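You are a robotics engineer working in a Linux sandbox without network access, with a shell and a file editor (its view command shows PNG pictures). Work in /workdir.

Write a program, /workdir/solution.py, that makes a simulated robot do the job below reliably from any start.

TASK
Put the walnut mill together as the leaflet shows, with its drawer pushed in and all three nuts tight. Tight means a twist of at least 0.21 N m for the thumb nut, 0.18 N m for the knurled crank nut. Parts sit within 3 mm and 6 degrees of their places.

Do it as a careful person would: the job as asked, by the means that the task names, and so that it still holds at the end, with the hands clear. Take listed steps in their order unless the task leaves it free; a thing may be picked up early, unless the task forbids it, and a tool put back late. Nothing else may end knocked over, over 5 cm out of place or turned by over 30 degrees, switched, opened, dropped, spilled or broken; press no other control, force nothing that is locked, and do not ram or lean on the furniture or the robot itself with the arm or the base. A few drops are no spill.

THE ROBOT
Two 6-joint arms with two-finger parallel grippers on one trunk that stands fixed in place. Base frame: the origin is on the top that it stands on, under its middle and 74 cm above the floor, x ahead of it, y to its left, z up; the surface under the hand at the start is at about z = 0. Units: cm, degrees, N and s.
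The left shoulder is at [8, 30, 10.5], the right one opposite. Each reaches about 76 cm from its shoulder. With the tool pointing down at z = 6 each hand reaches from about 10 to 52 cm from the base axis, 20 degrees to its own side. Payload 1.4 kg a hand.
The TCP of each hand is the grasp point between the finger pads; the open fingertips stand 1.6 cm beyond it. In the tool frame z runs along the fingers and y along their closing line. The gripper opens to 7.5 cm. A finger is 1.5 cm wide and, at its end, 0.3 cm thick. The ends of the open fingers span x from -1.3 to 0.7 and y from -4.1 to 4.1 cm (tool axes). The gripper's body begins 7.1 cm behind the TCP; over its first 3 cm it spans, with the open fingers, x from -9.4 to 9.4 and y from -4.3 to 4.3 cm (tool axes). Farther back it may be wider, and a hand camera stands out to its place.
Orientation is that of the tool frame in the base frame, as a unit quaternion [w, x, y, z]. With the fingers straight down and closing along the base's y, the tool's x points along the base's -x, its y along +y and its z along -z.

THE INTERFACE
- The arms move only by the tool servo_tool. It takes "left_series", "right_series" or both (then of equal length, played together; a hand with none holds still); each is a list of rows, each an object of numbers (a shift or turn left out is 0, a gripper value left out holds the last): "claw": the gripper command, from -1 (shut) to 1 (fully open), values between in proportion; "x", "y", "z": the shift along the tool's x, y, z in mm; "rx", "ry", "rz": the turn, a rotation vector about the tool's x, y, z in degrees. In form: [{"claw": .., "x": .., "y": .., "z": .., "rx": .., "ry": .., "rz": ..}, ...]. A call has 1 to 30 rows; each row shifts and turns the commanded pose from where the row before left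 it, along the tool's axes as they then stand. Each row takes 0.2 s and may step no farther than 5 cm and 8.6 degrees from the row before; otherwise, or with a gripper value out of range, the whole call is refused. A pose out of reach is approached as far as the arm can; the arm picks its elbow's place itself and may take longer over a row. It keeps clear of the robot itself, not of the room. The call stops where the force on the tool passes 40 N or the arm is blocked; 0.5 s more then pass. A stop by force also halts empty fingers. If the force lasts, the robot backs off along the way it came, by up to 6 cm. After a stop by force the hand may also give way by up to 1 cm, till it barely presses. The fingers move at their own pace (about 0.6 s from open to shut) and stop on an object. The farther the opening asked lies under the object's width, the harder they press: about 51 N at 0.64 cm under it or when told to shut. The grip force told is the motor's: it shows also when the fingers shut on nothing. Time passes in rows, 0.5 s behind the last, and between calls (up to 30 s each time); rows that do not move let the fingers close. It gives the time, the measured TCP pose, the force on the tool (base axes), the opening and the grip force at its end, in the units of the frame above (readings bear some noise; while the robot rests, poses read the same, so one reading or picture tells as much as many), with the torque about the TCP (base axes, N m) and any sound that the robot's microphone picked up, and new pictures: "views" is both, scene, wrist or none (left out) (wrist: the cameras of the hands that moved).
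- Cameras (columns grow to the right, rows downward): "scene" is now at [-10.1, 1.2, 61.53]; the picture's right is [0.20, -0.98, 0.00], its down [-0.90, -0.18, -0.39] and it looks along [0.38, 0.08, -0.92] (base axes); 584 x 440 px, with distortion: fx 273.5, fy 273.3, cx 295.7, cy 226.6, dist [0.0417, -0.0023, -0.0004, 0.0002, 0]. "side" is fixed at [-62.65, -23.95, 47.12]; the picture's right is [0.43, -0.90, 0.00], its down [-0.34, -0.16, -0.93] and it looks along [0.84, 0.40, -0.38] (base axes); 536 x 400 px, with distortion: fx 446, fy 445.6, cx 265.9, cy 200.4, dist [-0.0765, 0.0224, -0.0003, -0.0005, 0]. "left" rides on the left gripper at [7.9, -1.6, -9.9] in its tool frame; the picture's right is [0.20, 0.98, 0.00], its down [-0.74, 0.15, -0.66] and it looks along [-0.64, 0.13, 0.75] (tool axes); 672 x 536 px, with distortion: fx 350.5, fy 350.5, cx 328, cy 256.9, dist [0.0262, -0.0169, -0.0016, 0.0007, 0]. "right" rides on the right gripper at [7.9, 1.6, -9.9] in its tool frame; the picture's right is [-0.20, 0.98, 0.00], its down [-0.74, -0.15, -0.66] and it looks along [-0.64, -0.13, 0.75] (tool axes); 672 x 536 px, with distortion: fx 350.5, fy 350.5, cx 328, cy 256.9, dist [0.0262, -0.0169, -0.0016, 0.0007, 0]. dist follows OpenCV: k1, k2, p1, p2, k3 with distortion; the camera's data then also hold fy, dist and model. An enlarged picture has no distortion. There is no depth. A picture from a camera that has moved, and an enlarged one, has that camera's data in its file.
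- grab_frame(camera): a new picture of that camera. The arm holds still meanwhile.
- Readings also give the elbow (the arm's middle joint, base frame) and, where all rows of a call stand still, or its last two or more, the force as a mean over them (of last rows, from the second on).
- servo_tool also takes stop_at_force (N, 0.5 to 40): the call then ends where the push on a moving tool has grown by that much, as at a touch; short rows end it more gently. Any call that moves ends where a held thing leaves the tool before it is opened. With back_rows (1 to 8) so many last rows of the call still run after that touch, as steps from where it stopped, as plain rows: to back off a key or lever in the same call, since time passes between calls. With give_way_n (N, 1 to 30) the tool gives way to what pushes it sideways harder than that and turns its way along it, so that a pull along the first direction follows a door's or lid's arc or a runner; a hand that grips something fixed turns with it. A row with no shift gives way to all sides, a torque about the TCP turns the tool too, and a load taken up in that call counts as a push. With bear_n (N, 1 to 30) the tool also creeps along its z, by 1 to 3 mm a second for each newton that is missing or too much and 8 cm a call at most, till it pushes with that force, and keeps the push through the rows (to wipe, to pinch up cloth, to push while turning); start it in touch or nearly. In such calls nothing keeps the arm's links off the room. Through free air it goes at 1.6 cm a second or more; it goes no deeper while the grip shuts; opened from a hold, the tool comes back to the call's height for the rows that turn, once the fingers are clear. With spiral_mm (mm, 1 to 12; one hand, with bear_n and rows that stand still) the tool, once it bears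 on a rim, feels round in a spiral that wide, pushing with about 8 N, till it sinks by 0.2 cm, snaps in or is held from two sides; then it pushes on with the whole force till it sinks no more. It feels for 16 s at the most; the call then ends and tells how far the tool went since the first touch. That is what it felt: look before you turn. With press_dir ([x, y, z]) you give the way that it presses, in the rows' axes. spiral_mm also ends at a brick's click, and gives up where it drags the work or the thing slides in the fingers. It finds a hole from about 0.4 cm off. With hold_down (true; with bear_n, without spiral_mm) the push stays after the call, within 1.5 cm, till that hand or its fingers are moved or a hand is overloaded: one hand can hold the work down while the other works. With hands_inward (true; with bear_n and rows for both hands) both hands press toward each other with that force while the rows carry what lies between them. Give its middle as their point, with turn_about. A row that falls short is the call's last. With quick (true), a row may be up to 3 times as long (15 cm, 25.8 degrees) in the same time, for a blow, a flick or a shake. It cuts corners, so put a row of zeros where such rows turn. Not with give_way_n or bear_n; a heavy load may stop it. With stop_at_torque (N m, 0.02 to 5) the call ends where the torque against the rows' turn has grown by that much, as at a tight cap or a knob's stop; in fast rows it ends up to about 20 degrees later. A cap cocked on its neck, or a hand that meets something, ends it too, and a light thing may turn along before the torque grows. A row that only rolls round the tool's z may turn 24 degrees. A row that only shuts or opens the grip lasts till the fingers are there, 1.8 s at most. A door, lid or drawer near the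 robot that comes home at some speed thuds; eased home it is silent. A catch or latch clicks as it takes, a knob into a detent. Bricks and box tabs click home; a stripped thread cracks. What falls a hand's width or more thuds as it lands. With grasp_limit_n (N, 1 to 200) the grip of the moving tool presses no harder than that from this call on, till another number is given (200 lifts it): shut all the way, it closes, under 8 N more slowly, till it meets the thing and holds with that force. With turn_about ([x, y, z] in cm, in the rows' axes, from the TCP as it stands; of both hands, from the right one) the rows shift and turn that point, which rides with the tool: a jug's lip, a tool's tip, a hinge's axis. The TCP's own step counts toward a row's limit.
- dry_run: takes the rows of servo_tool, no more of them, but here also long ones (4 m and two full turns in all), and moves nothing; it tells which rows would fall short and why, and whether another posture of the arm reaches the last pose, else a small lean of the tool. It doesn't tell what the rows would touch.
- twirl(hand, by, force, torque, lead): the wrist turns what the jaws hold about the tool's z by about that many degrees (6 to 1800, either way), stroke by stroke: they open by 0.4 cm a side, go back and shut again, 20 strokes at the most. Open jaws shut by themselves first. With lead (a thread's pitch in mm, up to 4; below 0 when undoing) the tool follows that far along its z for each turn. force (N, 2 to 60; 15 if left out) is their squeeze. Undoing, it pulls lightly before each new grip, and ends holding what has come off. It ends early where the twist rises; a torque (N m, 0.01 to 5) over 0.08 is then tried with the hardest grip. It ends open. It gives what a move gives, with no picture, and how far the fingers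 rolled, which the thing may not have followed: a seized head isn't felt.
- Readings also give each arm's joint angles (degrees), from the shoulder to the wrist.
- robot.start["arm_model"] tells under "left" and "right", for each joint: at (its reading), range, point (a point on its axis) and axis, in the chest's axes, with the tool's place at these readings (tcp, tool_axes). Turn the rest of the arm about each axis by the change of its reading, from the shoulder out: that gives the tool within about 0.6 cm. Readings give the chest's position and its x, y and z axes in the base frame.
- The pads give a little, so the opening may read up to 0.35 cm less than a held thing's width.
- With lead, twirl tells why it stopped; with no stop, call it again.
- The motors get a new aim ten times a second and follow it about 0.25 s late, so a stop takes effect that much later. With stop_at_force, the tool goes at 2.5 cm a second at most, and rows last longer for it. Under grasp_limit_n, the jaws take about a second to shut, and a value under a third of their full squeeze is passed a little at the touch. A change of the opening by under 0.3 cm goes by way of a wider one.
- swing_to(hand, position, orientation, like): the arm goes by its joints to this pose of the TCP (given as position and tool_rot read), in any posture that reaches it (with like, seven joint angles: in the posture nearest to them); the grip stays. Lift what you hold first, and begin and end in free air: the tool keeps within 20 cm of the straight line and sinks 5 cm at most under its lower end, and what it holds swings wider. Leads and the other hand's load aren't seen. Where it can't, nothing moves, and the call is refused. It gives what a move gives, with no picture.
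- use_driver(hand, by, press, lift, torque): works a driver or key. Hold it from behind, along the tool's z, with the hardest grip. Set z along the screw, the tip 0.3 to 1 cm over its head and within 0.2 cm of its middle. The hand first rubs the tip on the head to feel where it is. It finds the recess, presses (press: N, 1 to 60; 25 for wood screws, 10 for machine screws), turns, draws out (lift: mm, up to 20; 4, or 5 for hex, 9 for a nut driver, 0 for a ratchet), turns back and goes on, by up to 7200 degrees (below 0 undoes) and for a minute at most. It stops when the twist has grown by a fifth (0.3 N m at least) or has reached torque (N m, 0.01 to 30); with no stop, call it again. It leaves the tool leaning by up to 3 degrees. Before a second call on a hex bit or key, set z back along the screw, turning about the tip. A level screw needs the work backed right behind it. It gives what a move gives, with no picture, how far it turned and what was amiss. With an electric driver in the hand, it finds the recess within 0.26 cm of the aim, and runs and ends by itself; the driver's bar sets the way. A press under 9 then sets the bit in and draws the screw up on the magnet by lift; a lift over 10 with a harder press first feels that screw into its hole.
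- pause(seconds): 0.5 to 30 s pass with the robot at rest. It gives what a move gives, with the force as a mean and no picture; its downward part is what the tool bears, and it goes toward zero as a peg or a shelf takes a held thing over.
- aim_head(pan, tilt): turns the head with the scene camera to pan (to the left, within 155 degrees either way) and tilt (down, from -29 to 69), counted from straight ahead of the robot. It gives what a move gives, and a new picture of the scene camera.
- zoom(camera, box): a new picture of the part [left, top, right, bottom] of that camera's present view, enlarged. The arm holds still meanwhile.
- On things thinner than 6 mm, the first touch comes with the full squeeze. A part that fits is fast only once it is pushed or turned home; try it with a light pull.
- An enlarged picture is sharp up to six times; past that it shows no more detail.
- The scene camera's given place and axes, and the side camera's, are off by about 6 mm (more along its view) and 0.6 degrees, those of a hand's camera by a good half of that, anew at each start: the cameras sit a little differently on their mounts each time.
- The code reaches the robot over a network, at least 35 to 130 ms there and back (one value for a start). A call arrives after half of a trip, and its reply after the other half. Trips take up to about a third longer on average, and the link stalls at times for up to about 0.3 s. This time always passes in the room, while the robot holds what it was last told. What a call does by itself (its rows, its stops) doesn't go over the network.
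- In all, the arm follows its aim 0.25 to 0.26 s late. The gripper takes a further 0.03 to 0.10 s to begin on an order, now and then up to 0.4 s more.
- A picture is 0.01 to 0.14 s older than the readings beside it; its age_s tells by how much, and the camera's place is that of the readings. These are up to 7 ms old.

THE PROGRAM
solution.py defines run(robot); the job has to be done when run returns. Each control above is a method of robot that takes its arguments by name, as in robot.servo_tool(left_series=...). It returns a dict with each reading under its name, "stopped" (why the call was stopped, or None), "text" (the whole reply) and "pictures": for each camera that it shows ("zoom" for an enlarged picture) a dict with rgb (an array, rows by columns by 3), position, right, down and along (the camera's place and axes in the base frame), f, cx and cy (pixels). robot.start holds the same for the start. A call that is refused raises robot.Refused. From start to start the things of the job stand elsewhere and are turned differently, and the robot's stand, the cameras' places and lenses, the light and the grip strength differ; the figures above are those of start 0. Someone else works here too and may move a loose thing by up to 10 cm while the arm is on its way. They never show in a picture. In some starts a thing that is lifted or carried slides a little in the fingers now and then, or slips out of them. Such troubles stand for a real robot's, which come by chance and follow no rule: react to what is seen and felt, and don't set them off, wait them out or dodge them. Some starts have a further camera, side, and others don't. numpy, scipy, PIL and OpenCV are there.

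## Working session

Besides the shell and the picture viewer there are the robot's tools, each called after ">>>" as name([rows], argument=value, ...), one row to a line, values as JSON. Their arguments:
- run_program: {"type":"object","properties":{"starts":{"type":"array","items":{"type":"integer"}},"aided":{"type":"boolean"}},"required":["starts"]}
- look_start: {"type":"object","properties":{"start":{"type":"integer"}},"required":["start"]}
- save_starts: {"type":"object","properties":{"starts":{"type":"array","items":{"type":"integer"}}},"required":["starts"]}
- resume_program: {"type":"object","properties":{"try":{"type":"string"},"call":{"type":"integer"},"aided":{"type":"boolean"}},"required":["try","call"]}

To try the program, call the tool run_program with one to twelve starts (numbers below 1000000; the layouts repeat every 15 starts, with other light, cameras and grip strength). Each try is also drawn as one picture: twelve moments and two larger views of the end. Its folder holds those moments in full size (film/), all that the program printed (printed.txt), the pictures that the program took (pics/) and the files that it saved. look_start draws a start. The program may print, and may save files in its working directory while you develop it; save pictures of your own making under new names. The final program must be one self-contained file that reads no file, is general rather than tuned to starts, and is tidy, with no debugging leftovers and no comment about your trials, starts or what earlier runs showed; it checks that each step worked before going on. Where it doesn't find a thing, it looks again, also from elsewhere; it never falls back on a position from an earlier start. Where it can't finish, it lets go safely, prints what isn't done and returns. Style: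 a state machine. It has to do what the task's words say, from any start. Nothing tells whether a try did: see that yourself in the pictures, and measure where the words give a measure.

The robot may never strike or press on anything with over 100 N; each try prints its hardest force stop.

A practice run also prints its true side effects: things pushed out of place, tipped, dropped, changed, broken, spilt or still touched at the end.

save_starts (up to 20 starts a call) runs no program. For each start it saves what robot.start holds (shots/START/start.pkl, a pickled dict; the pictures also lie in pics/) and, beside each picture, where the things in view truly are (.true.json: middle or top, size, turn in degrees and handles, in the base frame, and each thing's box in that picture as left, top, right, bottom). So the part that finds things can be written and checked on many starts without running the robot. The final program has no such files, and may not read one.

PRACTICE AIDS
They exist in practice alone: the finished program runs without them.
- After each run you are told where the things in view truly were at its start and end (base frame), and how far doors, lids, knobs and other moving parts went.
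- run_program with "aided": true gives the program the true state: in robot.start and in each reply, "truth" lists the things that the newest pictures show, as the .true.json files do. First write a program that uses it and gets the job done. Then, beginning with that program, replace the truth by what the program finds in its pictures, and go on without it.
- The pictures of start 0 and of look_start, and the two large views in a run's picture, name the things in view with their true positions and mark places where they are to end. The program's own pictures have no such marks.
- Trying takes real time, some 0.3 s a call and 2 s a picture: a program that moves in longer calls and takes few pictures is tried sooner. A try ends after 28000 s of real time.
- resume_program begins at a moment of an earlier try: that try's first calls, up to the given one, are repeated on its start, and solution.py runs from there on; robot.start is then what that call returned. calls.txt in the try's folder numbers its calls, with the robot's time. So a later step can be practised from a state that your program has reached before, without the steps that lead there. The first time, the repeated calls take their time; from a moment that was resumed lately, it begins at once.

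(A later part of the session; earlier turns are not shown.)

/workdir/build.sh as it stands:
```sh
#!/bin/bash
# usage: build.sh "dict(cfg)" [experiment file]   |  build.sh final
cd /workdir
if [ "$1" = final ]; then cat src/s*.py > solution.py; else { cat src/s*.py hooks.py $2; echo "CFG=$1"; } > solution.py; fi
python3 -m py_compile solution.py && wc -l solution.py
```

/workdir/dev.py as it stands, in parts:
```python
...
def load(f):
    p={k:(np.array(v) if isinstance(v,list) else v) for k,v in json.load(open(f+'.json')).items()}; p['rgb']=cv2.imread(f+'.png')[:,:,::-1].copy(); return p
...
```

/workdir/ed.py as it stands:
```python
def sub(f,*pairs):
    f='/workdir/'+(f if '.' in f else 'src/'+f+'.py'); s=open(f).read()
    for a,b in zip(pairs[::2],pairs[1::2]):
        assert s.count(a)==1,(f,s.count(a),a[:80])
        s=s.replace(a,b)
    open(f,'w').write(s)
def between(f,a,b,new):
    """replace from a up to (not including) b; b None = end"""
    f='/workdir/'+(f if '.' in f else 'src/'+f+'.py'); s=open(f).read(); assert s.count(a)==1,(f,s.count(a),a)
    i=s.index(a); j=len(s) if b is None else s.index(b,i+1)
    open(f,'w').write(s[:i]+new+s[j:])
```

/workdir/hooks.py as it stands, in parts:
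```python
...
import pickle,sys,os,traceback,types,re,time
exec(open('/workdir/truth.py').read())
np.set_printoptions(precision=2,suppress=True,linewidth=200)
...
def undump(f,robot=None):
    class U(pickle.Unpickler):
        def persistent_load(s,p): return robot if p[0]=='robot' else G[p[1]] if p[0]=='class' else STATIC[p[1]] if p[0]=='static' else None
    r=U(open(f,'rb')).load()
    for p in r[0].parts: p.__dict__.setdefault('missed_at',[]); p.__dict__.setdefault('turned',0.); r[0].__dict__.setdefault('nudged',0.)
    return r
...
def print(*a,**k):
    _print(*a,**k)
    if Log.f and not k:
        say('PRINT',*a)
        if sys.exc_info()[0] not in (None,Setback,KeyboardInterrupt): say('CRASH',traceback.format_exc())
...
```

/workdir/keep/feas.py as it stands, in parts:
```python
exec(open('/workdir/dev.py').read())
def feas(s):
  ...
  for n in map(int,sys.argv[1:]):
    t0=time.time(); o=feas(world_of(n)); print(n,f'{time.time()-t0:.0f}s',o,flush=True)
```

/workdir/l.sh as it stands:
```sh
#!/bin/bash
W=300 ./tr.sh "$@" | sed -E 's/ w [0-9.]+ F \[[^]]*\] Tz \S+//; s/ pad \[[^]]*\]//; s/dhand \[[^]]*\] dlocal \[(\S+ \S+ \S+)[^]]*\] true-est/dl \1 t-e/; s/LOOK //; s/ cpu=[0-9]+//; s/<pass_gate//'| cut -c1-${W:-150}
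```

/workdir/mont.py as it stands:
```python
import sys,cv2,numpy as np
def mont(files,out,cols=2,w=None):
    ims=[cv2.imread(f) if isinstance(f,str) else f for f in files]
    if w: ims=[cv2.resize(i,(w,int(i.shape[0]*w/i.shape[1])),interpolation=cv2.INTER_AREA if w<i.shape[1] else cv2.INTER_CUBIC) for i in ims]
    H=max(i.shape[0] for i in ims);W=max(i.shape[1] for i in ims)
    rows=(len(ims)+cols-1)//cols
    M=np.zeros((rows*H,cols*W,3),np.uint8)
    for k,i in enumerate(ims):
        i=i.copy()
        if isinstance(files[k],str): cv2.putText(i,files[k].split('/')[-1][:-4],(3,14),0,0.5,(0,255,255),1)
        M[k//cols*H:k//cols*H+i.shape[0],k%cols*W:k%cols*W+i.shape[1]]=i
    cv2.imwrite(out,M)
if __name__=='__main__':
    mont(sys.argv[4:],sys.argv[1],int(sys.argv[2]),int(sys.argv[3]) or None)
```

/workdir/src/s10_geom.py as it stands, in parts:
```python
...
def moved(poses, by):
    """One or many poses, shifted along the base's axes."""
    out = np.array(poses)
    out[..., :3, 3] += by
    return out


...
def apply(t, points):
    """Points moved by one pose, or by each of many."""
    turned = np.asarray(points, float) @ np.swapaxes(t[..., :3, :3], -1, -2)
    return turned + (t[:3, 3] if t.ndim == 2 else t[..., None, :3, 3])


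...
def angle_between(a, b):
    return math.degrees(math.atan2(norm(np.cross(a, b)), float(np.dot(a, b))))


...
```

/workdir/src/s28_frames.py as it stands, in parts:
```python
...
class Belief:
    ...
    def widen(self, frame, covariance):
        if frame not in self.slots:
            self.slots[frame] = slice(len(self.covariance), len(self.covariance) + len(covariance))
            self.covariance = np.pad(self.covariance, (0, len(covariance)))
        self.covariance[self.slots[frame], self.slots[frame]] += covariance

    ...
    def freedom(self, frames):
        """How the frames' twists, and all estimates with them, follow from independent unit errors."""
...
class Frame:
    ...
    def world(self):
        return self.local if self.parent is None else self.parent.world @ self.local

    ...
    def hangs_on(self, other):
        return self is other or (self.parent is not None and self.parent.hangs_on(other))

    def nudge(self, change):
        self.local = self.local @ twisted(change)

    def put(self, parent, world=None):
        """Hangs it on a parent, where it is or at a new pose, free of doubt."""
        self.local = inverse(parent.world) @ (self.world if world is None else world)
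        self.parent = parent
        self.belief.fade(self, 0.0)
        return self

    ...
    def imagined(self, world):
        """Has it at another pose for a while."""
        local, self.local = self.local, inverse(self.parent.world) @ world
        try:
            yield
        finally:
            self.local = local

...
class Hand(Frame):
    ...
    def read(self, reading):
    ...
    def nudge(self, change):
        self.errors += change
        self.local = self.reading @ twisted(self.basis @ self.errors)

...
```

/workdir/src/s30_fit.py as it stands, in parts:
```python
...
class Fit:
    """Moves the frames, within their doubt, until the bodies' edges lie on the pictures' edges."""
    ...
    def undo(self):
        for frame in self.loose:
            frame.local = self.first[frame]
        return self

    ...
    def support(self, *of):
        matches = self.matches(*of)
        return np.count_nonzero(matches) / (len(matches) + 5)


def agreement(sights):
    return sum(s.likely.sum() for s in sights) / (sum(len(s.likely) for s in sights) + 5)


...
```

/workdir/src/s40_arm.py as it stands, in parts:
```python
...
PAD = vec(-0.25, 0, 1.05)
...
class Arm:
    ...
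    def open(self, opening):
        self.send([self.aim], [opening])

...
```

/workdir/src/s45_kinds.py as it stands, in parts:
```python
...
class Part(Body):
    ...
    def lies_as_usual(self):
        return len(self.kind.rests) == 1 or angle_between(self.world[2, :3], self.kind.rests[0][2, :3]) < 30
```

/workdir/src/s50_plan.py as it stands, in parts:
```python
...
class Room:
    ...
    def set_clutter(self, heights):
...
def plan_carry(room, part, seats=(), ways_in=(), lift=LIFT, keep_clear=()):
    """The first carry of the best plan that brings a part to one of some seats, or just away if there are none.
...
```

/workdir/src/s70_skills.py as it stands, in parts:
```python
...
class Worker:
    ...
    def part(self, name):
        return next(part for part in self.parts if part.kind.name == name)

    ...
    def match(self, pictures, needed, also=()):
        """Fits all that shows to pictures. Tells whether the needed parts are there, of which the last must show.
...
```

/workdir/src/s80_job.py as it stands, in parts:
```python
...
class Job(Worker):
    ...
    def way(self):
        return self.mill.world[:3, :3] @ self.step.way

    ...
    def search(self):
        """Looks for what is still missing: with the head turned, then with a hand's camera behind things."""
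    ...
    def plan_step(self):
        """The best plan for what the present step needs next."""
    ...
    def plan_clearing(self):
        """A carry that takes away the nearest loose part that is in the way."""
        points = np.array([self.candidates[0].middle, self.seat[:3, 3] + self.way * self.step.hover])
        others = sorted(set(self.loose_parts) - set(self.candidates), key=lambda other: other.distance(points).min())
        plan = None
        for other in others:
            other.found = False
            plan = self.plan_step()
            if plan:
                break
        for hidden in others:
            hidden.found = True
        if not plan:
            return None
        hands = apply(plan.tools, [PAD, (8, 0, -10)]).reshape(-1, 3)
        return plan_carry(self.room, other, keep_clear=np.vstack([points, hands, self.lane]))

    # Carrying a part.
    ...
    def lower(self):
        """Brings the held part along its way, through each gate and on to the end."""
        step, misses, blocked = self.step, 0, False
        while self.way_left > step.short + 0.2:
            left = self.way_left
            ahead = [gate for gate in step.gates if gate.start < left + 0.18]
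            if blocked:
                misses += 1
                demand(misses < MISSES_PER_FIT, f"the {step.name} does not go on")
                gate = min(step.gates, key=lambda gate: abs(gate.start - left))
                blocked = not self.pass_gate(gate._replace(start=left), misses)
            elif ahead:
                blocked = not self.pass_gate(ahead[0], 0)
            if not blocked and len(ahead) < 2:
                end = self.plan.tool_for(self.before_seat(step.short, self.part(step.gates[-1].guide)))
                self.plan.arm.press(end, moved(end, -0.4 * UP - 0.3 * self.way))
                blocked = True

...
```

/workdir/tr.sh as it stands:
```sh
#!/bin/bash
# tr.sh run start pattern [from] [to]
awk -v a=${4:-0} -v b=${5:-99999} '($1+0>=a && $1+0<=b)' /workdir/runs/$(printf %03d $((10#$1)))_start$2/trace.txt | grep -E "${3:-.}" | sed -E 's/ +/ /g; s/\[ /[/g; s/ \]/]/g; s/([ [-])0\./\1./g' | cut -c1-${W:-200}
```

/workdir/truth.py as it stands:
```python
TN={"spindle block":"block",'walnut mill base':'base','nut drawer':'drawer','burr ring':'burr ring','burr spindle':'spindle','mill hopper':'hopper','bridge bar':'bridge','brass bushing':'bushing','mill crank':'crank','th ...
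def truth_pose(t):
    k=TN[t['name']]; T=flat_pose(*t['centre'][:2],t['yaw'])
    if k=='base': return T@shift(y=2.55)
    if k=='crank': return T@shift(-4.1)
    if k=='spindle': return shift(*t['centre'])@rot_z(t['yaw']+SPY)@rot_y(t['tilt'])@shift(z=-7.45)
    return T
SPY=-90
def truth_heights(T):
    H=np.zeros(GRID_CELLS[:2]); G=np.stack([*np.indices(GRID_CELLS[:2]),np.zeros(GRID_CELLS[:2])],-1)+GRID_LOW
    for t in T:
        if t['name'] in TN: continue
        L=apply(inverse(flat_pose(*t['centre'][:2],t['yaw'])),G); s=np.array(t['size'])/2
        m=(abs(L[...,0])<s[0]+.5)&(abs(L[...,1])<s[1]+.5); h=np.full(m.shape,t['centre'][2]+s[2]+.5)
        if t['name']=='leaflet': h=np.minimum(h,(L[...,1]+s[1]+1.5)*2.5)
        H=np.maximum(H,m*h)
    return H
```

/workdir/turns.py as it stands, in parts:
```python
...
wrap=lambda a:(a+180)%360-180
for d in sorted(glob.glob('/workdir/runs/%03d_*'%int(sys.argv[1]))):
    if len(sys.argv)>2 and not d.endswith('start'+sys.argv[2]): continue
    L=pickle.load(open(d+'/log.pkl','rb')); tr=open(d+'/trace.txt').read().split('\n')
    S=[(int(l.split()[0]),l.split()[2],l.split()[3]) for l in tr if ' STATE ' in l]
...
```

```bash
cd /workdir && cat src/s30_fit.py
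```

```text
# ----------------------------------------------------------------------------
# Fitting the models' edges to pictures.
# ----------------------------------------------------------------------------

BINS = 12


class Picture:
    """A picture without distortion, taken from a camera frame (x right, y down, z along)."""

    def __init__(self, rgb, focal, centre, camera):
        self.rgb, self.focal, self.centre, self.camera = rgb, focal, np.asarray(centre, float), camera
        self.size = np.array(rgb.shape[1::-1])
        self.masked = np.zeros(rgb.shape[:2], np.uint8)

    @cached_property
    def tones(self):
        level = max(float(np.percentile(self.rgb[::4, ::4, 1], 90)), 40.0)
        return cv2.GaussianBlur(np.sqrt(self.rgb.astype(np.float32) / level + 0.04), (0, 0), 0.8)

    @cached_property
    def edge_gaps(self):
        """At half size, for each direction of an edge's normal, the distance to the nearest such edge."""
        edges, angle = find_edges(cv2.pyrDown(self.tones))
        gaps = [cv2.distanceTransform((~(edges & (abs(wrap(angle - 180 * k / BINS, 180)) < 17))).astype(np.uint8),
                                      cv2.DIST_L2, 3) for k in range(BINS)]
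        return np.minimum(2 * np.array(gaps), 500)

    def project(self, points):
        seen = apply(inverse(self.camera.world), points)
        depth = np.maximum(seen[..., 2:], 0.01)
        return seen[..., :2] / depth * self.focal + self.centre, depth[..., 0]

    def shows(self, pixels, border=3):
        inside = ((pixels > border) & (pixels < self.size - 1 - border)).all(-1)
        at = pixels[inside].round().astype(int)
        inside[inside] = self.masked[at[:, 1], at[:, 0]] == 0
        return inside


def find_edges(tones):
    """Thin edges above the picture's own grain, and the direction of the gradient."""
    dx, dy = cv2.Sobel(tones, cv2.CV_32F, 1, 0) / 8, cv2.Sobel(tones, cv2.CV_32F, 0, 1) / 8
    xx, yy, xy = (dx * dx).mean(2), (dy * dy).mean(2), (dx * dy).mean(2)
    angle = 0.5 * np.arctan2(2 * xy, xx - yy)
    strength = np.sqrt(np.hypot(xx - yy, 2 * xy))
    floor = 10000 * float(np.clip(2.2 * np.percentile(strength[::2, ::2], 40), 0.004, 0.009))
    edges = cv2.Canny((10000 * strength * np.cos(angle)).astype(np.int16),
                      (10000 * strength * np.sin(angle)).astype(np.int16), floor, 2 * floor, L2gradient=True)
    return edges > 0, np.degrees(angle)


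class Sight:
    """The edge points of one body that one picture should show."""

    def __init__(self, picture, body, occluders, most=420):
        self.picture, self.body = picture, body
        world, eye = body.world, picture.camera.place
        points, tangents, out = body.shape.edges(apply(inverse(world), eye))
        pixels, depth = picture.project(apply(world, points))
        length = np.linalg.norm(picture.project(apply(world, points + EDGE_STEP * tangents))[0] - pixels, axis=1)
        length = np.minimum(length, 40) * (picture.shows(pixels) & (depth > 2))
        spacing = max(3.0, length.sum() / (2 * most))
        keep = np.flatnonzero(np.diff(np.floor(np.cumsum(length) / spacing), prepend=0))
        for other in [body] + [o for o in occluders if o is not body]:
            back = inverse(other.world)
            keep = keep[~other.shape.blocks(apply(back @ world, points[keep] + 0.04 * out[keep]), apply(back, eye))]
        self.points, self.tangents = points[keep], tangents[keep]
        self.likely = np.zeros(len(keep))

    @property
    def matched(self):
        return self.likely > 0.3

    def linearise(self, loose):
        """Pixels, their derivatives by the fit's state, and pixels per cm."""
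        points = apply(self.body.world, self.points)
        camera = self.picture.camera
        pixels, depth = self.picture.project(points)
        slope = (pixels - self.picture.centre) / self.picture.focal
        axes = camera.world[:3, :3].T
        scale = self.picture.focal / depth
        by_point = (axes[None, :2] - slope[..., None] * axes[2]) * scale[:, None, None]
        by_twist = np.concatenate([by_point, np.radians(np.cross(points[:, None], by_point))], 2)
        twists = sum((self.body.hangs_on(frame) - camera.hangs_on(frame)) * twist_map(inverse(frame.world)) @ spread
                     for frame, spread in loose.items())
        return pixels, by_twist @ twists, scale

    def normals(self):
        world = self.body.world
        along = (self.picture.project(apply(world, self.points + 0.01 * self.tangents))[0]
                 - self.picture.project(apply(world, self.points))[0])
        along /= np.linalg.norm(along, axis=1, keepdims=True) + 1e-12
        return np.stack([-along[:, 1], along[:, 0]], 1)

    def probe(self, pixels, reach):
        """Notes the picture's edges across each model edge: their offsets and how marked they are."""
        self.origin, self.normal = pixels, self.normals()
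        along = np.stack([self.normal[:, 1], -self.normal[:, 0]], 1)
        steps = np.arange(-reach - 2, reach + 3)
        line = pixels[:, None] + steps[:, None] * self.normal[:, None]
        profile = np.mean([cv2.remap(self.picture.tones, (line + k * along[:, None]).astype(np.float32), None,
                                     cv2.INTER_LINEAR, borderMode=cv2.BORDER_REPLICATE)
                           for k in (-3, -1.5, 0, 1.5, 3)], 0)
        slope = np.sqrt(((profile[:, 2:] - profile[:, :-2]) ** 2).mean(2)) / 2
        before, here, after = slope[:, :-2], slope[:, 1:-1], slope[:, 2:]
        grain = float(np.clip(4 * np.percentile(slope, 35), 0.006, 0.02))
        marked = ((here > before) & (here >= after)) * here ** 3 / (here ** 3 + grain ** 3)
        marked *= (here / (here.max(1, keepdims=True) + 1e-9)) ** 0.4
        offset = steps[2:-2] + np.clip(0.5 * (after - before) / np.maximum(2 * here - before - after, 1e-9), -1, 1)
        best = np.argsort(-marked, axis=1)[:, :4]
        self.offset, self.marked = np.take_along_axis(offset, best, 1), np.take_along_axis(marked, best, 1)

    def match(self, pixels, width):
        """For each point, how far off the likeliest edge lies. Notes how likely it is."""
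        miss = self.offset - ((pixels - self.origin) * self.normal).sum(1)[:, None]
        likely = self.marked * np.exp(-0.5 * (miss / width[:, None]) ** 2)
        pick = np.arange(len(miss)), likely.argmax(1)
        self.likely = likely[pick]
        return miss[pick]


class Fit:
    """Moves the frames, within their doubt, until the bodies' edges lie on the pictures' edges."""

    def __init__(self, pairs, occluders=()):
        self.pairs, self.occluders = pairs, occluders
        self.belief = pairs[0][1].belief
        frames = [f for f in self.belief.slots if any(b.hangs_on(f) != p.camera.hangs_on(f) for p, b in pairs)]
        self.prior = self.belief.covariance.copy()
        spread, self.gain = self.belief.freedom(frames)
        self.loose = dict(zip(frames, spread.reshape(len(frames), 6, -1)))
        self.first = {frame: frame.local.copy() for frame in frames}
        self.state = np.zeros(spread.shape[1])
        self.firmness = np.eye(len(self.state))
        self.look()

    def look(self):
        sights = [Sight(picture, body, self.occluders) for picture, body in self.pairs]
        self.sights = [s for s in sights if len(s.points) > 3]

    def set_state(self, state):
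        self.state = state
        for frame, spread in self.loose.items():
            frame.local = self.first[frame] @ twisted(spread @ state)

    def undo(self):
        for frame in self.loose:
            frame.local = self.first[frame]
        return self

    def accept(self):
        self.undo()
        self.belief.covariance = self.prior
        self.belief.update(self.gain, self.state, np.linalg.inv(self.firmness))
        return self

    def search(self, count=1500):
        """Anneals a cloud of guesses on the edge distances, then refines the best of them."""
        terms = []
        for sight in self.sights:
            pixels, slopes, _ = sight.linearise(self.loose)
            normal = sight.normals()
            bins = np.round(np.arctan2(normal[:, 1], normal[:, 0]) * BINS / math.pi).astype(int) % BINS
            some = slice(None, None, 1 + sum(len(s.points) for s in self.sights) // 260)
            terms.append((sight.picture.edge_gaps, pixels[some], slopes[some], bins[some]))
        if not terms:
            return self
        slopes = np.concatenate([t[2] for t in terms]).reshape(-1, len(self.state))
        stiffness, axes = np.linalg.eigh(2 * slopes.T @ slopes / len(slopes))
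        axes, stiffness = axes[:, stiffness > 1], stiffness[stiffness > 1]
        width = max(math.sqrt(stiffness.sum()) / 3.5, 3.0)
        here = self.state @ axes
        cloud = RANDOM.normal(size=(2 * count, len(stiffness))) * 1.2 - here
        cloud[0] = 0
        while len(stiffness):
            score = -0.004 * ((cloud + here) ** 2).sum(1)
            for gaps, pixels, slope, bins in terms:
                shifts = cloud @ (slope @ axes).reshape(-1, len(stiffness)).T
                at = (pixels + shifts.reshape(len(cloud), -1, 2)) / 2 + 0.5
                column = np.clip(at[..., 0].astype(int), 0, gaps.shape[2] - 1)
                row = np.clip(at[..., 1].astype(int), 0, gaps.shape[1] - 1)
                score += (1 / (1 + (gaps[bins, row, column] / width) ** 2)).sum(1) * 2 / len(slopes)
            cloud = np.tile(cloud[np.argsort(-score)[:count // 15]], (15, 1))
            if width < 2.5:
                break
            width *= 0.7
            scatter = RANDOM.normal(size=cloud.shape) / np.sqrt(stiffness / (0.8 * width) ** 2 + 3)
            cloud[count // 15:] += scatter[count // 15:]
        self.set_state(self.state + axes @ cloud[0])
        self.look()
        return self.refine()

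    def refine(self, widths=(6.0, 3.0, 1.5)):
        for width in widths:
            for step in range(4):
                self.firmness, pull = np.eye(len(self.state)), -self.state
                for sight in self.sights:
                    pixels, slopes, scale = sight.linearise(self.loose)
                    if step == 0:
                        sight.probe(pixels, int(2.5 * width) + 3)
                    miss = sight.match(pixels, np.hypot(width * 0.85 ** step, 0.012 * scale))
                    weight = sight.likely / (sight.likely + 0.2) / (2 * np.hypot(0.6, 0.02 * scale)) ** 2
                    rows = np.einsum("nc,nck->nk", sight.normal, slopes)
                    self.firmness += rows.T @ (rows * weight[:, None])
                    pull = pull + rows.T @ (weight * miss)
                self.set_state(self.state + np.linalg.solve(self.firmness, pull))
        return self

    def matches(self, body=None, picture=None):
        """For each expected edge point on a body and what hangs on it, whether it was found."""
        return [found for s in self.sights if (body is None or s.body.hangs_on(body)) and picture in (None, s.picture)
                for found in s.matched]

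    def support(self, *of):
        matches = self.matches(*of)
        return np.count_nonzero(matches) / (len(matches) + 5)


def agreement(sights):
    return sum(s.likely.sum() for s in sights) / (sum(len(s.likely) for s in sights) + 5)


def find_turn(pictures, part, occluders):
    """Turns an almost round part about its axis until its marks lie on the pictures' edges."""
    shape, period = part.kind.marks
    marks, first, scores = Body(shape, part), part.local, []
    angles = wrap(np.arange(0, period, 3.0), period)
    for angle in angles:
        part.local = first @ rot_z(angle)
        sights = [sight for sight in (Sight(picture, marks, occluders, 60) for picture in pictures) if len(sight.points) > 3]
        for sight in sights:
            pixels, depth = sight.picture.project(apply(marks.world, sight.points))
            sight.probe(pixels, 6)
            sight.match(pixels, np.hypot(1.0, 0.025 * sight.picture.focal / depth))
        scores.append(agreement(sights))
    part.local = first
    if max(scores) > scores[0] + 0.04:
        part.local = first @ rot_z(angles[np.argmax(scores)])
        part.loosen(0.03, (0.5, 0.5, 3.0))
    return part.local is not first
```

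```bash
cd /workdir && cat src/s25_parts.py | tail -n 42; cat > ends.py <<'EOF'
import sys,re,glob,pickle,numpy as np
exec(open('/workdir/truth.py').read().split('def ')[0])
SEAT={'burr ring':10.8,'spindle':14.1,'hopper':13.3,'bridge':16.5,'bushing':17.1,'thumb nut':17.7,'crank':21.4,'crank nut':20.7}
R={}
for d in sorted(sum((glob.glob('/workdir/runs/%03d_*'%int(a)) for a in sys.argv[1:]),[])):
    L={n:r for n,_,_,r in pickle.load(open(d+'/log.pkl','rb'))}; name=None
    for l in open(d+'/trace.txt'):
        m=re.match(r'(\d+) STATE (\w+) (.*) t=',l)
        if m: name=m[3] if m[2]=='insert' else None; first=True
        if name in SEAT and 'press<lower' in l and first:
            n=int(l.split()[0]); z=float(re.search(r'off \[\S+ \S+ (\S+)\]',l)[1].replace('-.','-0.') if 0 else re.search(r'off \[\s*\S+\s+\S+\s+(\S+?)\s*\]',l)[1]); T=[t for t in L[n].get('truth') or [] if TN.get(t['name'])==name]
            R.setdefault(name,[]).append('%s:%.2f/%s'%(d[-2:],z,'%.1f'%(max(t['centre'][2] for t in T)-SEAT[name]) if T else '?')); first=False
for k,v in R.items(): print(k,' '.join(v))
EOF
python3 ends.py 28 30 31
```

```text
POSTS = (5.38, -5.38)


def rod(radius, low, high, **more):
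    return Lathe((radius, low), (radius, high), **more)


def nut_shape(radius, bore):
    collar = 0.62 * radius
    return Shape(Lathe((collar, 0), (collar, 0.5), (radius, 0.5), (radius, 1.4), cuts=[rod(bore, 0, 1.4)]))


BASE = Shape(
    box(7.47, (-11.48, 6.36), (0, 1.52)),
    box(6.21, 6.03, (1.52, 9.3), cuts=[box(4.6, (-7, 5), (1.5, 6.0)), rod(2.1, 5, 9.4)]),
    box(6.86, 6.43, (9.3, 9.8), cuts=[rod(2.0, 9.3, 9.8)]),
    rod(3.5, 9.8, 10.6, cuts=[rod(2.69, 9.8, 10.6), box(0.47, 4, (9.8, 10.601))]),
    rod(0.88, 6.2, 7.8, cuts=[rod(0.45, 6.6, 7.8)]),
    *[Lathe((0.4, 9.8), (0.4, 18.7), (0.3, 18.85), at=shift(x)) for x in POSTS])
DRAWER = Shape(
    box(4.4, (-3.8, 6.65), (0, 3.95), cuts=[box(4.05, (-3.45, 6.3), (0.3, 3.95))]),
    box(5.2, (-4.6, -3.8), (0, 4.5)),
    Lathe((0.9, -6.65), (0.9, -5.75), (0.4, -5.75), (0.4, -4.6), at=shift(z=2.4) @ rot_x(-90)))
RING = Shape(
    rod(2.6, 0, 2, cuts=[rod(1.85, 0, 2)]),
    *[box(0.39, reach, (0, 0.8)) for reach in ((2.5, 3.3), (-3.3, -2.5))])
SPINDLE = Shape(
    Lathe((0.4, 0), (0.4, 3.1), (1.65, 3.1), (0.85, 5.5), (0.6, 5.5), (0.6, 12.6)),
    box(0.4, 0.4, (12.6, 13.3)),
    rod(0.3, 13.3, 14.9))
HOPPER = Shape(Lathe((3.3, 0), (3.3, 1.2), (3.1, 1.2), (4.3, 4.2), (4.3, 5.4),
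                     cuts=[Lathe((2.68, 0), (2.68, 1.2), (4.0, 4.2), (4.0, 5.4))]))
BRIDGE = Shape(box(6.8, 1.5, (0, 1), cuts=[rod(0.96, 0, 1), *[rod(0.48, 0, 1, at=shift(x)) for x in POSTS]]))
BUSHING = Shape(Lathe((0.87, 0), (0.87, 1), (1.3, 1), (1.3, 2.1), cuts=[rod(0.65, 0, 2.1)]))
CRANK = Shape(
    rod(1.3, 0, 0.8, cuts=[box(0.48, 0.48, (0, 0.8))]),
    box((0.9, 9.3), 0.82, (0, 0.7)),
    Lathe((0.6, 0.7), (1.26, 2.15), (1.26, 3.75), (0.8, 4.4), at=shift(8.25)))
THUMB_NUT = nut_shape(1.48, 0.48)
CRANK_NUT = nut_shape(1.27, 0.385)
BLOCK = Shape(box(3.5, 3.5, (0, 3), cuts=[rod(0.48, 0, 3)]))
LEAFLET = Shape(Prism(*[[(x, 0, 0), (x, 15.1, 26.5), (x, 19, 0)] for x in (-21, 21)]), vague=[box(22, (15.3, 20), 27)])
burr ring 32:0.02/0.0 35:0.04/0.0 36:0.02/0.1 34:0.09/0.1 35:0.00/0.0 40:0.05/0.0 43:0.04/0.0 38:0.07/0.0 42:0.04/0.1 86:0.05/0.0
spindle 32:0.07/0.0 35:0.01/0.0 36:-0.01/0.0 34:0.04/0.0 35:0.08/0.0 40:0.03/0.0 43:0.04/0.0 38:0.87/0.0 38:0.17/0.0 42:0.03/0.0 86:0.07/0.0
hopper 32:0.09/0.0 36:0.07/0.0 34:0.02/0.0 35:0.08/0.1 40:0.10/0.1 43:0.05/0.0 38:0.16/0.1 42:0.06/0.1 86:0.04/0.0
thumb nut 32:0.89/0.7 32:0.89/0.7 36:0.71/0.7 36:0.71/0.7 34:0.82/0.7 34:0.88/0.7 35:0.78/0.7 35:0.77/0.7 40:0.75/0.7 40:0.72/0.7 43:0.78/0.7 43:0.78/0.7 38:0.78/0.7 38:0.75/0.7 42:0.78/0.7 42:0.81/0.7 86:0.85/0.7 86:0.82/0.7
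bridge 36:0.10/0.1 34:0.12/0.1 35:0.10/0.1 40:-0.04/0.0 43:0.08/0.0 38:0.19/0.1 42:0.08/0.1 86:0.19/0.1
bushing 36:0.29/0.2 34:0.18/0.1 35:0.24/0.2 40:0.05/0.1 43:0.18/0.2 38:0.27/0.2 38:0.27/0.1 38:0.28/0.3 38:0.22/0.3 42:0.11/0.1 86:0.13/0.1
crank 34:0.07/-0.1 35:-0.01/0.1 35:-0.05/0.1 40:-0.02/0.0 43:-0.08/0.1 38:0.15/0.0 42:0.01/0.0 86:-0.03/0.0
crank nut 34:0.68/0.6 35:0.59/0.6 40:0.59/0.6 43:0.67/0.6 38:0.81/0.6 38:-3.87/-4.0 42:0.61/0.6 86:0.70/0.6
```

```bash
cd /workdir && sed -n '1,/^class Hand/p' src/s28_frames.py | tail -n 104; cat > /tmp/a.py <<'EOF'
exec(open('/workdir/dev.py').read())
for n in (231,249,269,396,403):
  for wide in (0,.2,.5):
    s,pictures,needed,a,k=undump(f'runs/031_start38/look/{n:04d}.pkl')
    arm=s.plan.arm; h=arm.hand; p0=arm.pad
    if wide: h.belief.widen(h,np.diag(np.r_[np.repeat((wide,2*wide),3),0*h.LASTING]**2))
    sp,_=h.belief.freedom([h]); sd=np.sqrt(((h.world[:3,:3]@sp[:3])**2).sum(1))
    bodies=[s.mill,s.part('burr ring'),s.part('spindle'),*arm.fingers.values()]
    o=''
    for it in range(3):
        f=Fit([(P,b) for P in pictures for b in bodies],s.occluders).search()
        o+=f' | {arm.pad-p0} ag {agreement(f.sights):.3f} mill {f.support(s.mill):.2f}'; f.undo()
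    print(n,wide,'sd',sd,o)
EOF
python3 /tmp/a.py
```

```text
class Belief:
    """The joint covariance of all frames that are in doubt."""

    def __init__(self):
        self.slots = {}
        self.covariance = np.zeros((0, 0))

    def widen(self, frame, covariance):
        if frame not in self.slots:
            self.slots[frame] = slice(len(self.covariance), len(self.covariance) + len(covariance))
            self.covariance = np.pad(self.covariance, (0, len(covariance)))
        self.covariance[self.slots[frame], self.slots[frame]] += covariance

    def fade(self, frame, keep):
        if frame in self.slots:
            self.covariance[:, self.slots[frame]] *= keep
            self.covariance.T[:, self.slots[frame]] *= keep

    def freedom(self, frames):
        """How the frames' twists, and all estimates with them, follow from independent unit errors."""
        choice = np.zeros((6 * len(frames), len(self.covariance)))
        for k, frame in enumerate(frames):
            choice[6 * k:6 * k + 6, self.slots[frame]] = frame.basis
        values, axes = np.linalg.eigh(choice @ self.covariance @ choice.T)
        axes, sizes = axes[:, values > 1e-8], np.sqrt(values[values > 1e-8])
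        return axes * sizes, self.covariance @ choice.T @ axes / sizes

    def update(self, gain, state, covariance):
        for frame, slot in self.slots.items():
            frame.nudge(gain[slot] @ state)
        self.covariance += gain @ (covariance - np.eye(len(state))) @ gain.T
        self.covariance = (self.covariance + self.covariance.T) / 2


class Frame:
    """A pose that hangs on a parent frame. The one without a parent is the robot's base."""

    basis = np.eye(6)

    def __init__(self, parent=None, local=None):
        self.parent, self.local = parent, np.eye(4) if local is None else local
        self.belief = Belief() if parent is None else parent.belief

    @property
    def world(self):
        return self.local if self.parent is None else self.parent.world @ self.local

    @property
    def place(self):
        return self.world[:3, 3].copy()

    def hangs_on(self, other):
        return self is other or (self.parent is not None and self.parent.hangs_on(other))

    def nudge(self, change):
        self.local = self.local @ twisted(change)

    def put(self, parent, world=None):
        """Hangs it on a parent, where it is or at a new pose, free of doubt."""
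        self.local = inverse(parent.world) @ (self.world if world is None else world)
        self.parent = parent
        self.belief.fade(self, 0.0)
        return self

    @contextmanager
    def imagined(self, world):
        """Has it at another pose for a while."""
        local, self.local = self.local, inverse(self.parent.world) @ world
        try:
            yield
        finally:
            self.local = local

    def loosen(self, along, about, axes=None):
        """Adds doubt: so much along and about its own axes, or those of a given pose."""
        spread = np.diag(np.r_[np.broadcast_to(along, 3), np.broadcast_to(about, 3)])
        if axes is not None:
            spread = twist_map(inverse(axes) @ self.world) @ spread
        self.belief.widen(self, spread @ spread.T)
        return self


class Body(Frame):
    def __init__(self, shape, parent, local=None):
        super().__init__(parent, local)
        self.shape = shape

    @property
    def middle(self):
        return apply(self.world, self.shape.middle)

    @property
    def corners(self):
        return apply(self.world, self.shape.corners)

    def distance(self, points):
        return self.shape.distance(apply(inverse(self.world), points))

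    def loosen_flat(self, along, about):
        """Adds the doubt of a thing that may have slid on the table."""
        return self.loosen((along, along, 0), (0, 0, about), shift(*self.middle))


class Hand(Frame):
231 0 sd [0.45 0.35 0.45]  | [ 0.04 -0.24 -0.09] ag 0.663 mill 0.79 | [ 0.06 -0.35  0.22] ag 0.667 mill 0.77 | [ 0.04 -0.27  0.14] ag 0.673 mill 0.84
231 0.2 sd [0.5  0.4  0.49]  | [ 0.02 -0.21 -0.13] ag 0.669 mill 0.80 | [ 0.03 -0.23  0.18] ag 0.678 mill 0.86 | [ 0.02 -0.23  0.18] ag 0.679 mill 0.88
231 0.5 sd [0.68 0.61 0.67]  | [-0.04 -0.22 -0.36] ag 0.672 mill 0.84 | [ 0.01 -0.22  0.18] ag 0.675 mill 0.86 | [-0.01 -0.25  0.15] ag 0.680 mill 0.84
249 0 sd [0.08 0.09 0.06]  | [-0.06 -0.04  0.12] ag 0.677 mill 0.79 | [-0.06 -0.04  0.12] ag 0.678 mill 0.78 | [-0.06 -0.04  0.12] ag 0.679 mill 0.78
249 0.2 sd [0.22 0.22 0.21]  | [-0.07 -0.05  0.12] ag 0.675 mill 0.77 | [-0.09 -0.01  0.13] ag 0.684 mill 0.80 | [-0.09 -0.01  0.13] ag 0.680 mill 0.80
249 0.5 sd [0.51 0.51 0.5 ]  | [-0.11  0.01  0.12] ag 0.676 mill 0.79 | [-0.07 -0.03  0.12] ag 0.683 mill 0.79 | [-0.07 -0.05  0.12] ag 0.679 mill 0.78
269 0 sd [0.09 0.1  0.07]  | [-0.13  0.09 -0.02] ag 0.618 mill 0.68 | [-0.12  0.09 -0.03] ag 0.614 mill 0.67 | [-0.13  0.09 -0.02] ag 0.619 mill 0.69
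269 0.2 sd [0.22 0.23 0.21]  | [-0.12  0.09 -0.03] ag 0.618 mill 0.68 | [-0.15  0.09  0.  ] ag 0.612 mill 0.66 | [-0.12  0.1  -0.03] ag 0.614 mill 0.68
269 0.5 sd [0.51 0.51 0.51]  | [-0.14  0.08  0.  ] ag 0.618 mill 0.67 | [-0.12  0.09 -0.02] ag 0.615 mill 0.67 | [-0.11  0.08 -0.02] ag 0.619 mill 0.67
396 0 sd [0.05 0.07 0.03]  | [0.   0.16 0.04] ag 0.526 mill 0.55 | [0.   0.16 0.04] ag 0.526 mill 0.55 | [0.   0.16 0.04] ag 0.526 mill 0.55
396 0.2 sd [0.21 0.21 0.2 ]  | [0.   0.16 0.04] ag 0.524 mill 0.56 | [-0.    0.16  0.04] ag 0.524 mill 0.56 | [-0.    0.16  0.04] ag 0.526 mill 0.56
396 0.5 sd [0.5 0.5 0.5]  | [-0.    0.16  0.04] ag 0.525 mill 0.56 | [-0.    0.16  0.04] ag 0.525 mill 0.56 | [-0.    0.16  0.04] ag 0.527 mill 0.56
403 0 sd [0.07 0.09 0.06]  | [ 0.2  -0.05 -0.08] ag 0.587 mill 0.78 | [ 0.2  -0.05 -0.08] ag 0.588 mill 0.78 | [ 0.2  -0.05 -0.08] ag 0.587 mill 0.78
403 0.2 sd [0.21 0.22 0.21]  | [ 0.21 -0.05 -0.09] ag 0.594 mill 0.79 | [ 0.21 -0.05 -0.08] ag 0.596 mill 0.79 | [ 0.21 -0.05 -0.09] ag 0.593 mill 0.79
403 0.5 sd [0.51 0.51 0.5 ]  | [ 0.21 -0.05 -0.09] ag 0.594 mill 0.79 | [ 0.21 -0.05 -0.08] ag 0.591 mill 0.79 | [ 0.21 -0.05 -0.09] ag 0.591 mill 0.79
```

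```bash
cd /workdir && cat > /tmp/a.py <<'EOF'
exec(open('/workdir/dev.py').read())
for n in (231,249,269,300,396):
  o=''
  for dz in (-1.2,-.9,-.6,-.3,0,.3,.6):
    s,pictures,needed,a,k=undump(f'runs/031_start38/look/{n:04d}.pkl')
    arm=s.plan.arm; h=arm.hand; p0=arm.pad; wide=.12
    h.belief.widen(h,np.diag(np.r_[np.repeat((wide,3*wide),3),0*h.LASTING]**2))
    h.errors[:3]+=h.world[2,:3]*dz; h.nudge(0.)
    bodies=[s.mill,s.part('burr ring'),s.part('spindle'),*arm.fingers.values()]
    f=Fit([(P,b) for P in pictures for b in bodies],s.occluders).search()
    o+=f'\n  {dz} {arm.pad-p0} ag {agreement(f.sights):.3f} mill {f.support(s.mill):.2f} {agreement([x for x in f.sights if x.body.hangs_on(s.mill)]):.3f}'
  print(n,o)
EOF
python3 /tmp/a.py
```

```text
231 
  -1.2 [ 0.05 -0.14 -0.86] ag 0.674 mill 0.82 0.648
  -0.9 [ 0.01 -0.21 -0.93] ag 0.676 mill 0.86 0.654
  -0.6 [ 0.07 -0.14 -0.85] ag 0.675 mill 0.81 0.650
  -0.3 [ 0.02 -0.24 -0.37] ag 0.670 mill 0.83 0.628
  0 [ 0.03 -0.3   0.25] ag 0.668 mill 0.79 0.615
  0.3 [ 0.04 -0.31  0.37] ag 0.675 mill 0.80 0.644
  0.6 [ 0.05 -0.3   0.37] ag 0.669 mill 0.78 0.617
249 
  -1.2 [-0.04 -0.02 -1.05] ag 0.573 mill 0.56 0.484
  -0.9 [-0.04 -0.01 -0.64] ag 0.654 mill 0.72 0.621
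  -0.6 [-0.03 -0.01 -0.63] ag 0.656 mill 0.72 0.624
  -0.3 [-0.03 -0.01 -0.63] ag 0.659 mill 0.73 0.630
  0 [-0.07 -0.04  0.11] ag 0.681 mill 0.79 0.687
  0.3 [-0.06 -0.04  0.12] ag 0.679 mill 0.79 0.688
  0.6 [-0.08 -0.02  0.13] ag 0.676 mill 0.79 0.685
269 
  -1.2 [-0.12  0.08 -0.83] ag 0.683 mill 0.73 0.647
  -0.9 [-0.1   0.08 -0.83] ag 0.679 mill 0.75 0.640
  -0.6 [-0.1   0.08 -0.83] ag 0.676 mill 0.76 0.634
  -0.3 [-0.15  0.08  0.01] ag 0.615 mill 0.68 0.567
  0 [-0.13  0.1  -0.02] ag 0.605 mill 0.67 0.553
  0.3 [-0.15  0.08  0.01] ag 0.612 mill 0.66 0.565
  0.6 [-0.16  0.1   0.01] ag 0.606 mill 0.66 0.554
300 
  -1.2 [-0.   -0.02 -0.82] ag 0.646 mill 0.74 0.586
  -0.9 [-0.01 -0.02 -0.82] ag 0.647 mill 0.73 0.588
  -0.6 [-0.   -0.02 -0.82] ag 0.647 mill 0.73 0.588
  -0.3 [-0.09 -0.03 -0.03] ag 0.619 mill 0.67 0.547
  0 [-0.09 -0.02 -0.02] ag 0.613 mill 0.65 0.538
  0.3 [-0.09 -0.02 -0.03] ag 0.618 mill 0.66 0.546
  0.6 [-0.11 -0.03  0.02] ag 0.608 mill 0.66 0.530
396 
  -1.2 [-0.02 -0.03 -0.76] ag 0.404 mill 0.54 0.431
  -0.9 [ 0.05  0.15 -0.1 ] ag 0.486 mill 0.55 0.438
  -0.6 [ 0.03  0.15 -0.03] ag 0.508 mill 0.54 0.436
  -0.3 [0.01 0.16 0.02] ag 0.526 mill 0.56 0.445
  0 [-0.    0.16  0.04] ag 0.526 mill 0.56 0.444
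  0.3 [0.   0.16 0.04] ag 0.524 mill 0.56 0.443
  0.6 [-0.01  0.16  0.05] ag 0.521 mill 0.55 0.433
```

```bash
cd /workdir && cat > /tmp/e.py <<'EOF'
from ed import *
sub('s80_job','''        plan = None
        for other in others:
            other.found = False
            plan = self.plan_step()
            if plan:
                break
        for hidden in others:
            hidden.found = True
        if not plan:
            return None
        hands = apply(plan.tools, [PAD, (8, 0, -10)]).reshape(-1, 3)
        return plan_carry(self.room, other, keep_clear=np.vstack([points, hands, self.lane]))
''','''        for k, other in enumerate(others):
            with disregarded(others[:k + 1]):
                plan = self.plan_step()
            if plan:
                hands = apply(plan.tools, [PAD, (8, 0, -10)]).reshape(-1, 3)
                carry = plan_carry(self.room, other, keep_clear=np.vstack([points, hands, self.lane]))
                if not carry:
                    break
                with disregarded(others[:k]), other.imagined(carry.goal):
                    return self.plan_step() and carry
        return None
''',
'''"""A carry that takes away the nearest loose part that is in the way."""''','''"""A carry that takes away a loose part that is in the way, if that helps."""''',
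'''        """Brings the held part along its way, through each gate and on to the end."""
        step, misses, blocked = self.step, 0, False
        while self.way_left > step.short + 0.2:
''','''        """Brings the held part along its way, through each gate and on until it will go no farther."""
        step, misses, blocked = self.step, 0, False
        while self.way_left > step.short + min(0.25 + 0.1 * misses, 0.55 * (step.gates[-1].start - step.short)):
''')
sub('s45_kinds','''        return len(self.kind.rests) == 1 or angle_between(self.world[2, :3], self.kind.rests[0][2, :3]) < 30
''','''        return len(self.kind.rests) == 1 or angle_between(self.world[2, :3], self.kind.rests[0][2, :3]) < 30


@contextmanager
def disregarded(parts):
    """Has some found parts out of the plans for a while."""
    for part in parts:
        part.found = False
    try:
        yield
    finally:
        for part in parts:
            part.found = True
''')
EOF
PYTHONPATH=. python3 /tmp/e.py; cat > /tmp/a.py <<'EOF'
exec(open('/workdir/keep/feas.py').read().split("if __name__")[0])
s,_=undump('runs/031_start39/ck/0069_choose.pkl'); s.room.set_clutter(s.room.heights)
t0=time.time(); print(feas(s),time.time()-t0)
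EOF
python3 /tmp/a.py; ./l.sh 31 38 'press|LOOK|STATE' 101 150
```

```text
drawer:<4.2>L14@15/r1 burr ri:L7@40 spindle:L6@60 hopper:L3@50 bridge:R11@45~ bushing:L2@35 thumb n:L2@40/l6@24x120 thumb n:R1@35/r5@36x105 crank:L3@40 crank n:R2@45/l8@42x98 64.8208646774292
101 STATE choose drawer t=190 
101 STATE fetch drawer t=190 drawer left cost 12.2 final True w 1.8 q [24. 3. 122. 50. -1. -18.] -> [-83. -22. 139. 63. 5. 93.]
104 True 1 drawer=0.90 base=0.94 1.0/0.9 dl -.03 .02 -.01 t-e [-.54 -.38 .06] tilt 0/0.4
107 True 1 drawer=0.91 base=0.94 .9/0.9 dl -.02 .01 -.01 t-e [-.54 -.37 .07] tilt 0/0.4
112 True 1 drawer=0.88 base=0.93 .9/0.8 dl -.01 .02 .01 t-e [-.52 -.32 -.08] tilt 0/0.4
112 STATE insert drawer t=208 
118 True 1 base=0.84 .8/0.8 dl -.03 -. -. t-e [-.37 -.19 -.03] tilt 0/0.2
121 True 1 drawer=0.79 base=0.79 .8/0.8/0.8 dl .01 -. -.01 t-e [-.36 -.27 .02] tilt 1/1.5
126 True 1 drawer=0.80 base=0.75 .8/0.7/0.9 dl . .02 . t-e [-.38 -.19 .09] tilt 0/0.2
128 press l 7 lag [.07 -.01 .01] off [-9.8 -.67 .27] rot [-.09 -.16 .1]
129 press<lower l 18 lag [-.03 .07 .17] off [-6.2 -.31 .05] rot [-.26 -.34 .46]
134 True 1 drawer=0.80 base=0.81 .4/0.8/0.8 dl .08 .09 .05 t-e [-.48 -.15 .01] tilt 0/0.9
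134 STATE choose drawer t=267 
134 STATE push drawer t=267 
138 True 1 drawer=0.77 base=0.75 .8/0.8 dl -.01 -.02 -.02 t-e [-.44 -.18 .03] tilt 0/0.6
141 True 1 drawer=0.74 base=0.74 .8/0.7 dl .01 -.03 -.01 t-e [-.41 -.17 .04] tilt 0/0.6
143 press<push l 25 lag [-.99 -.29 -.16] 
144 press<draw_back l 8 lag [.17 -.08 -.13] 
147 STATE check_drawer drawer t=293 
150 True 4 drawer=0.67 .0/0.6/0.7 dl -.02 .11 .12 t-e [-.5 -.26 -.06] tilt 0/0.6
150 STATE choose drawer t=297 
150 STATE advance drawer t=297 
150 STATE choose burr ring t=297 
150 STATE fetch burr ring t=299 burr ring left cost 5.3 final True w 5.2 q [87. -8. 133. 43. -9. -40.] -> [-51. -20. 120. 66. 5. 20.]
```

```bash
cd /workdir && cat > keep/feas2.py <<'EOF'
exec(open('/workdir/keep/feas.py').read().split("if __name__")[0])
cv2.setNumThreads(1)
F=[]
for d in sorted(glob.glob('/workdir/runs/0[23]*')):
    f=sorted(glob.glob(d+'/ck/*_choose.pkl'))
    if f and int(f[0].split('/')[-1][:4])<200: F.append(f[0])
F=list({int(f.split('start')[1].split('/')[0]):f for f in F}.items())
rng=np.random.default_rng(int(sys.argv[1]))
for rep in range(3):
  for n,f in sorted(F,key=lambda x:x[0]%15):
    try:
        s,_=undump(f); s.room.set_clutter(s.room.heights); t0=time.time(); o=''
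        if rep:
            sh=rng.normal(size=3)*(.45,.45,0)
            for p in s.parts: p.put(s.table,moved(p.world,sh+rng.normal(size=3)*(.1,.1,0)))
            o=str(sh)
        print(n%15,n,o,feas(s),f'{time.time()-t0:.0f}s',flush=True)
    except Exception as e: print(n,'ERR',repr(e)[:200],flush=True)
EOF
(OMP_NUM_THREADS=1 OPENBLAS_NUM_THREADS=1 nohup nice python3 keep/feas2.py 1 > /tmp/feas2.txt 2>&1 &) ; ./build.sh "dict(until='s.setbacks>=5 or time.time()-t0>4200')"
```

```text
2915 solution.py
```

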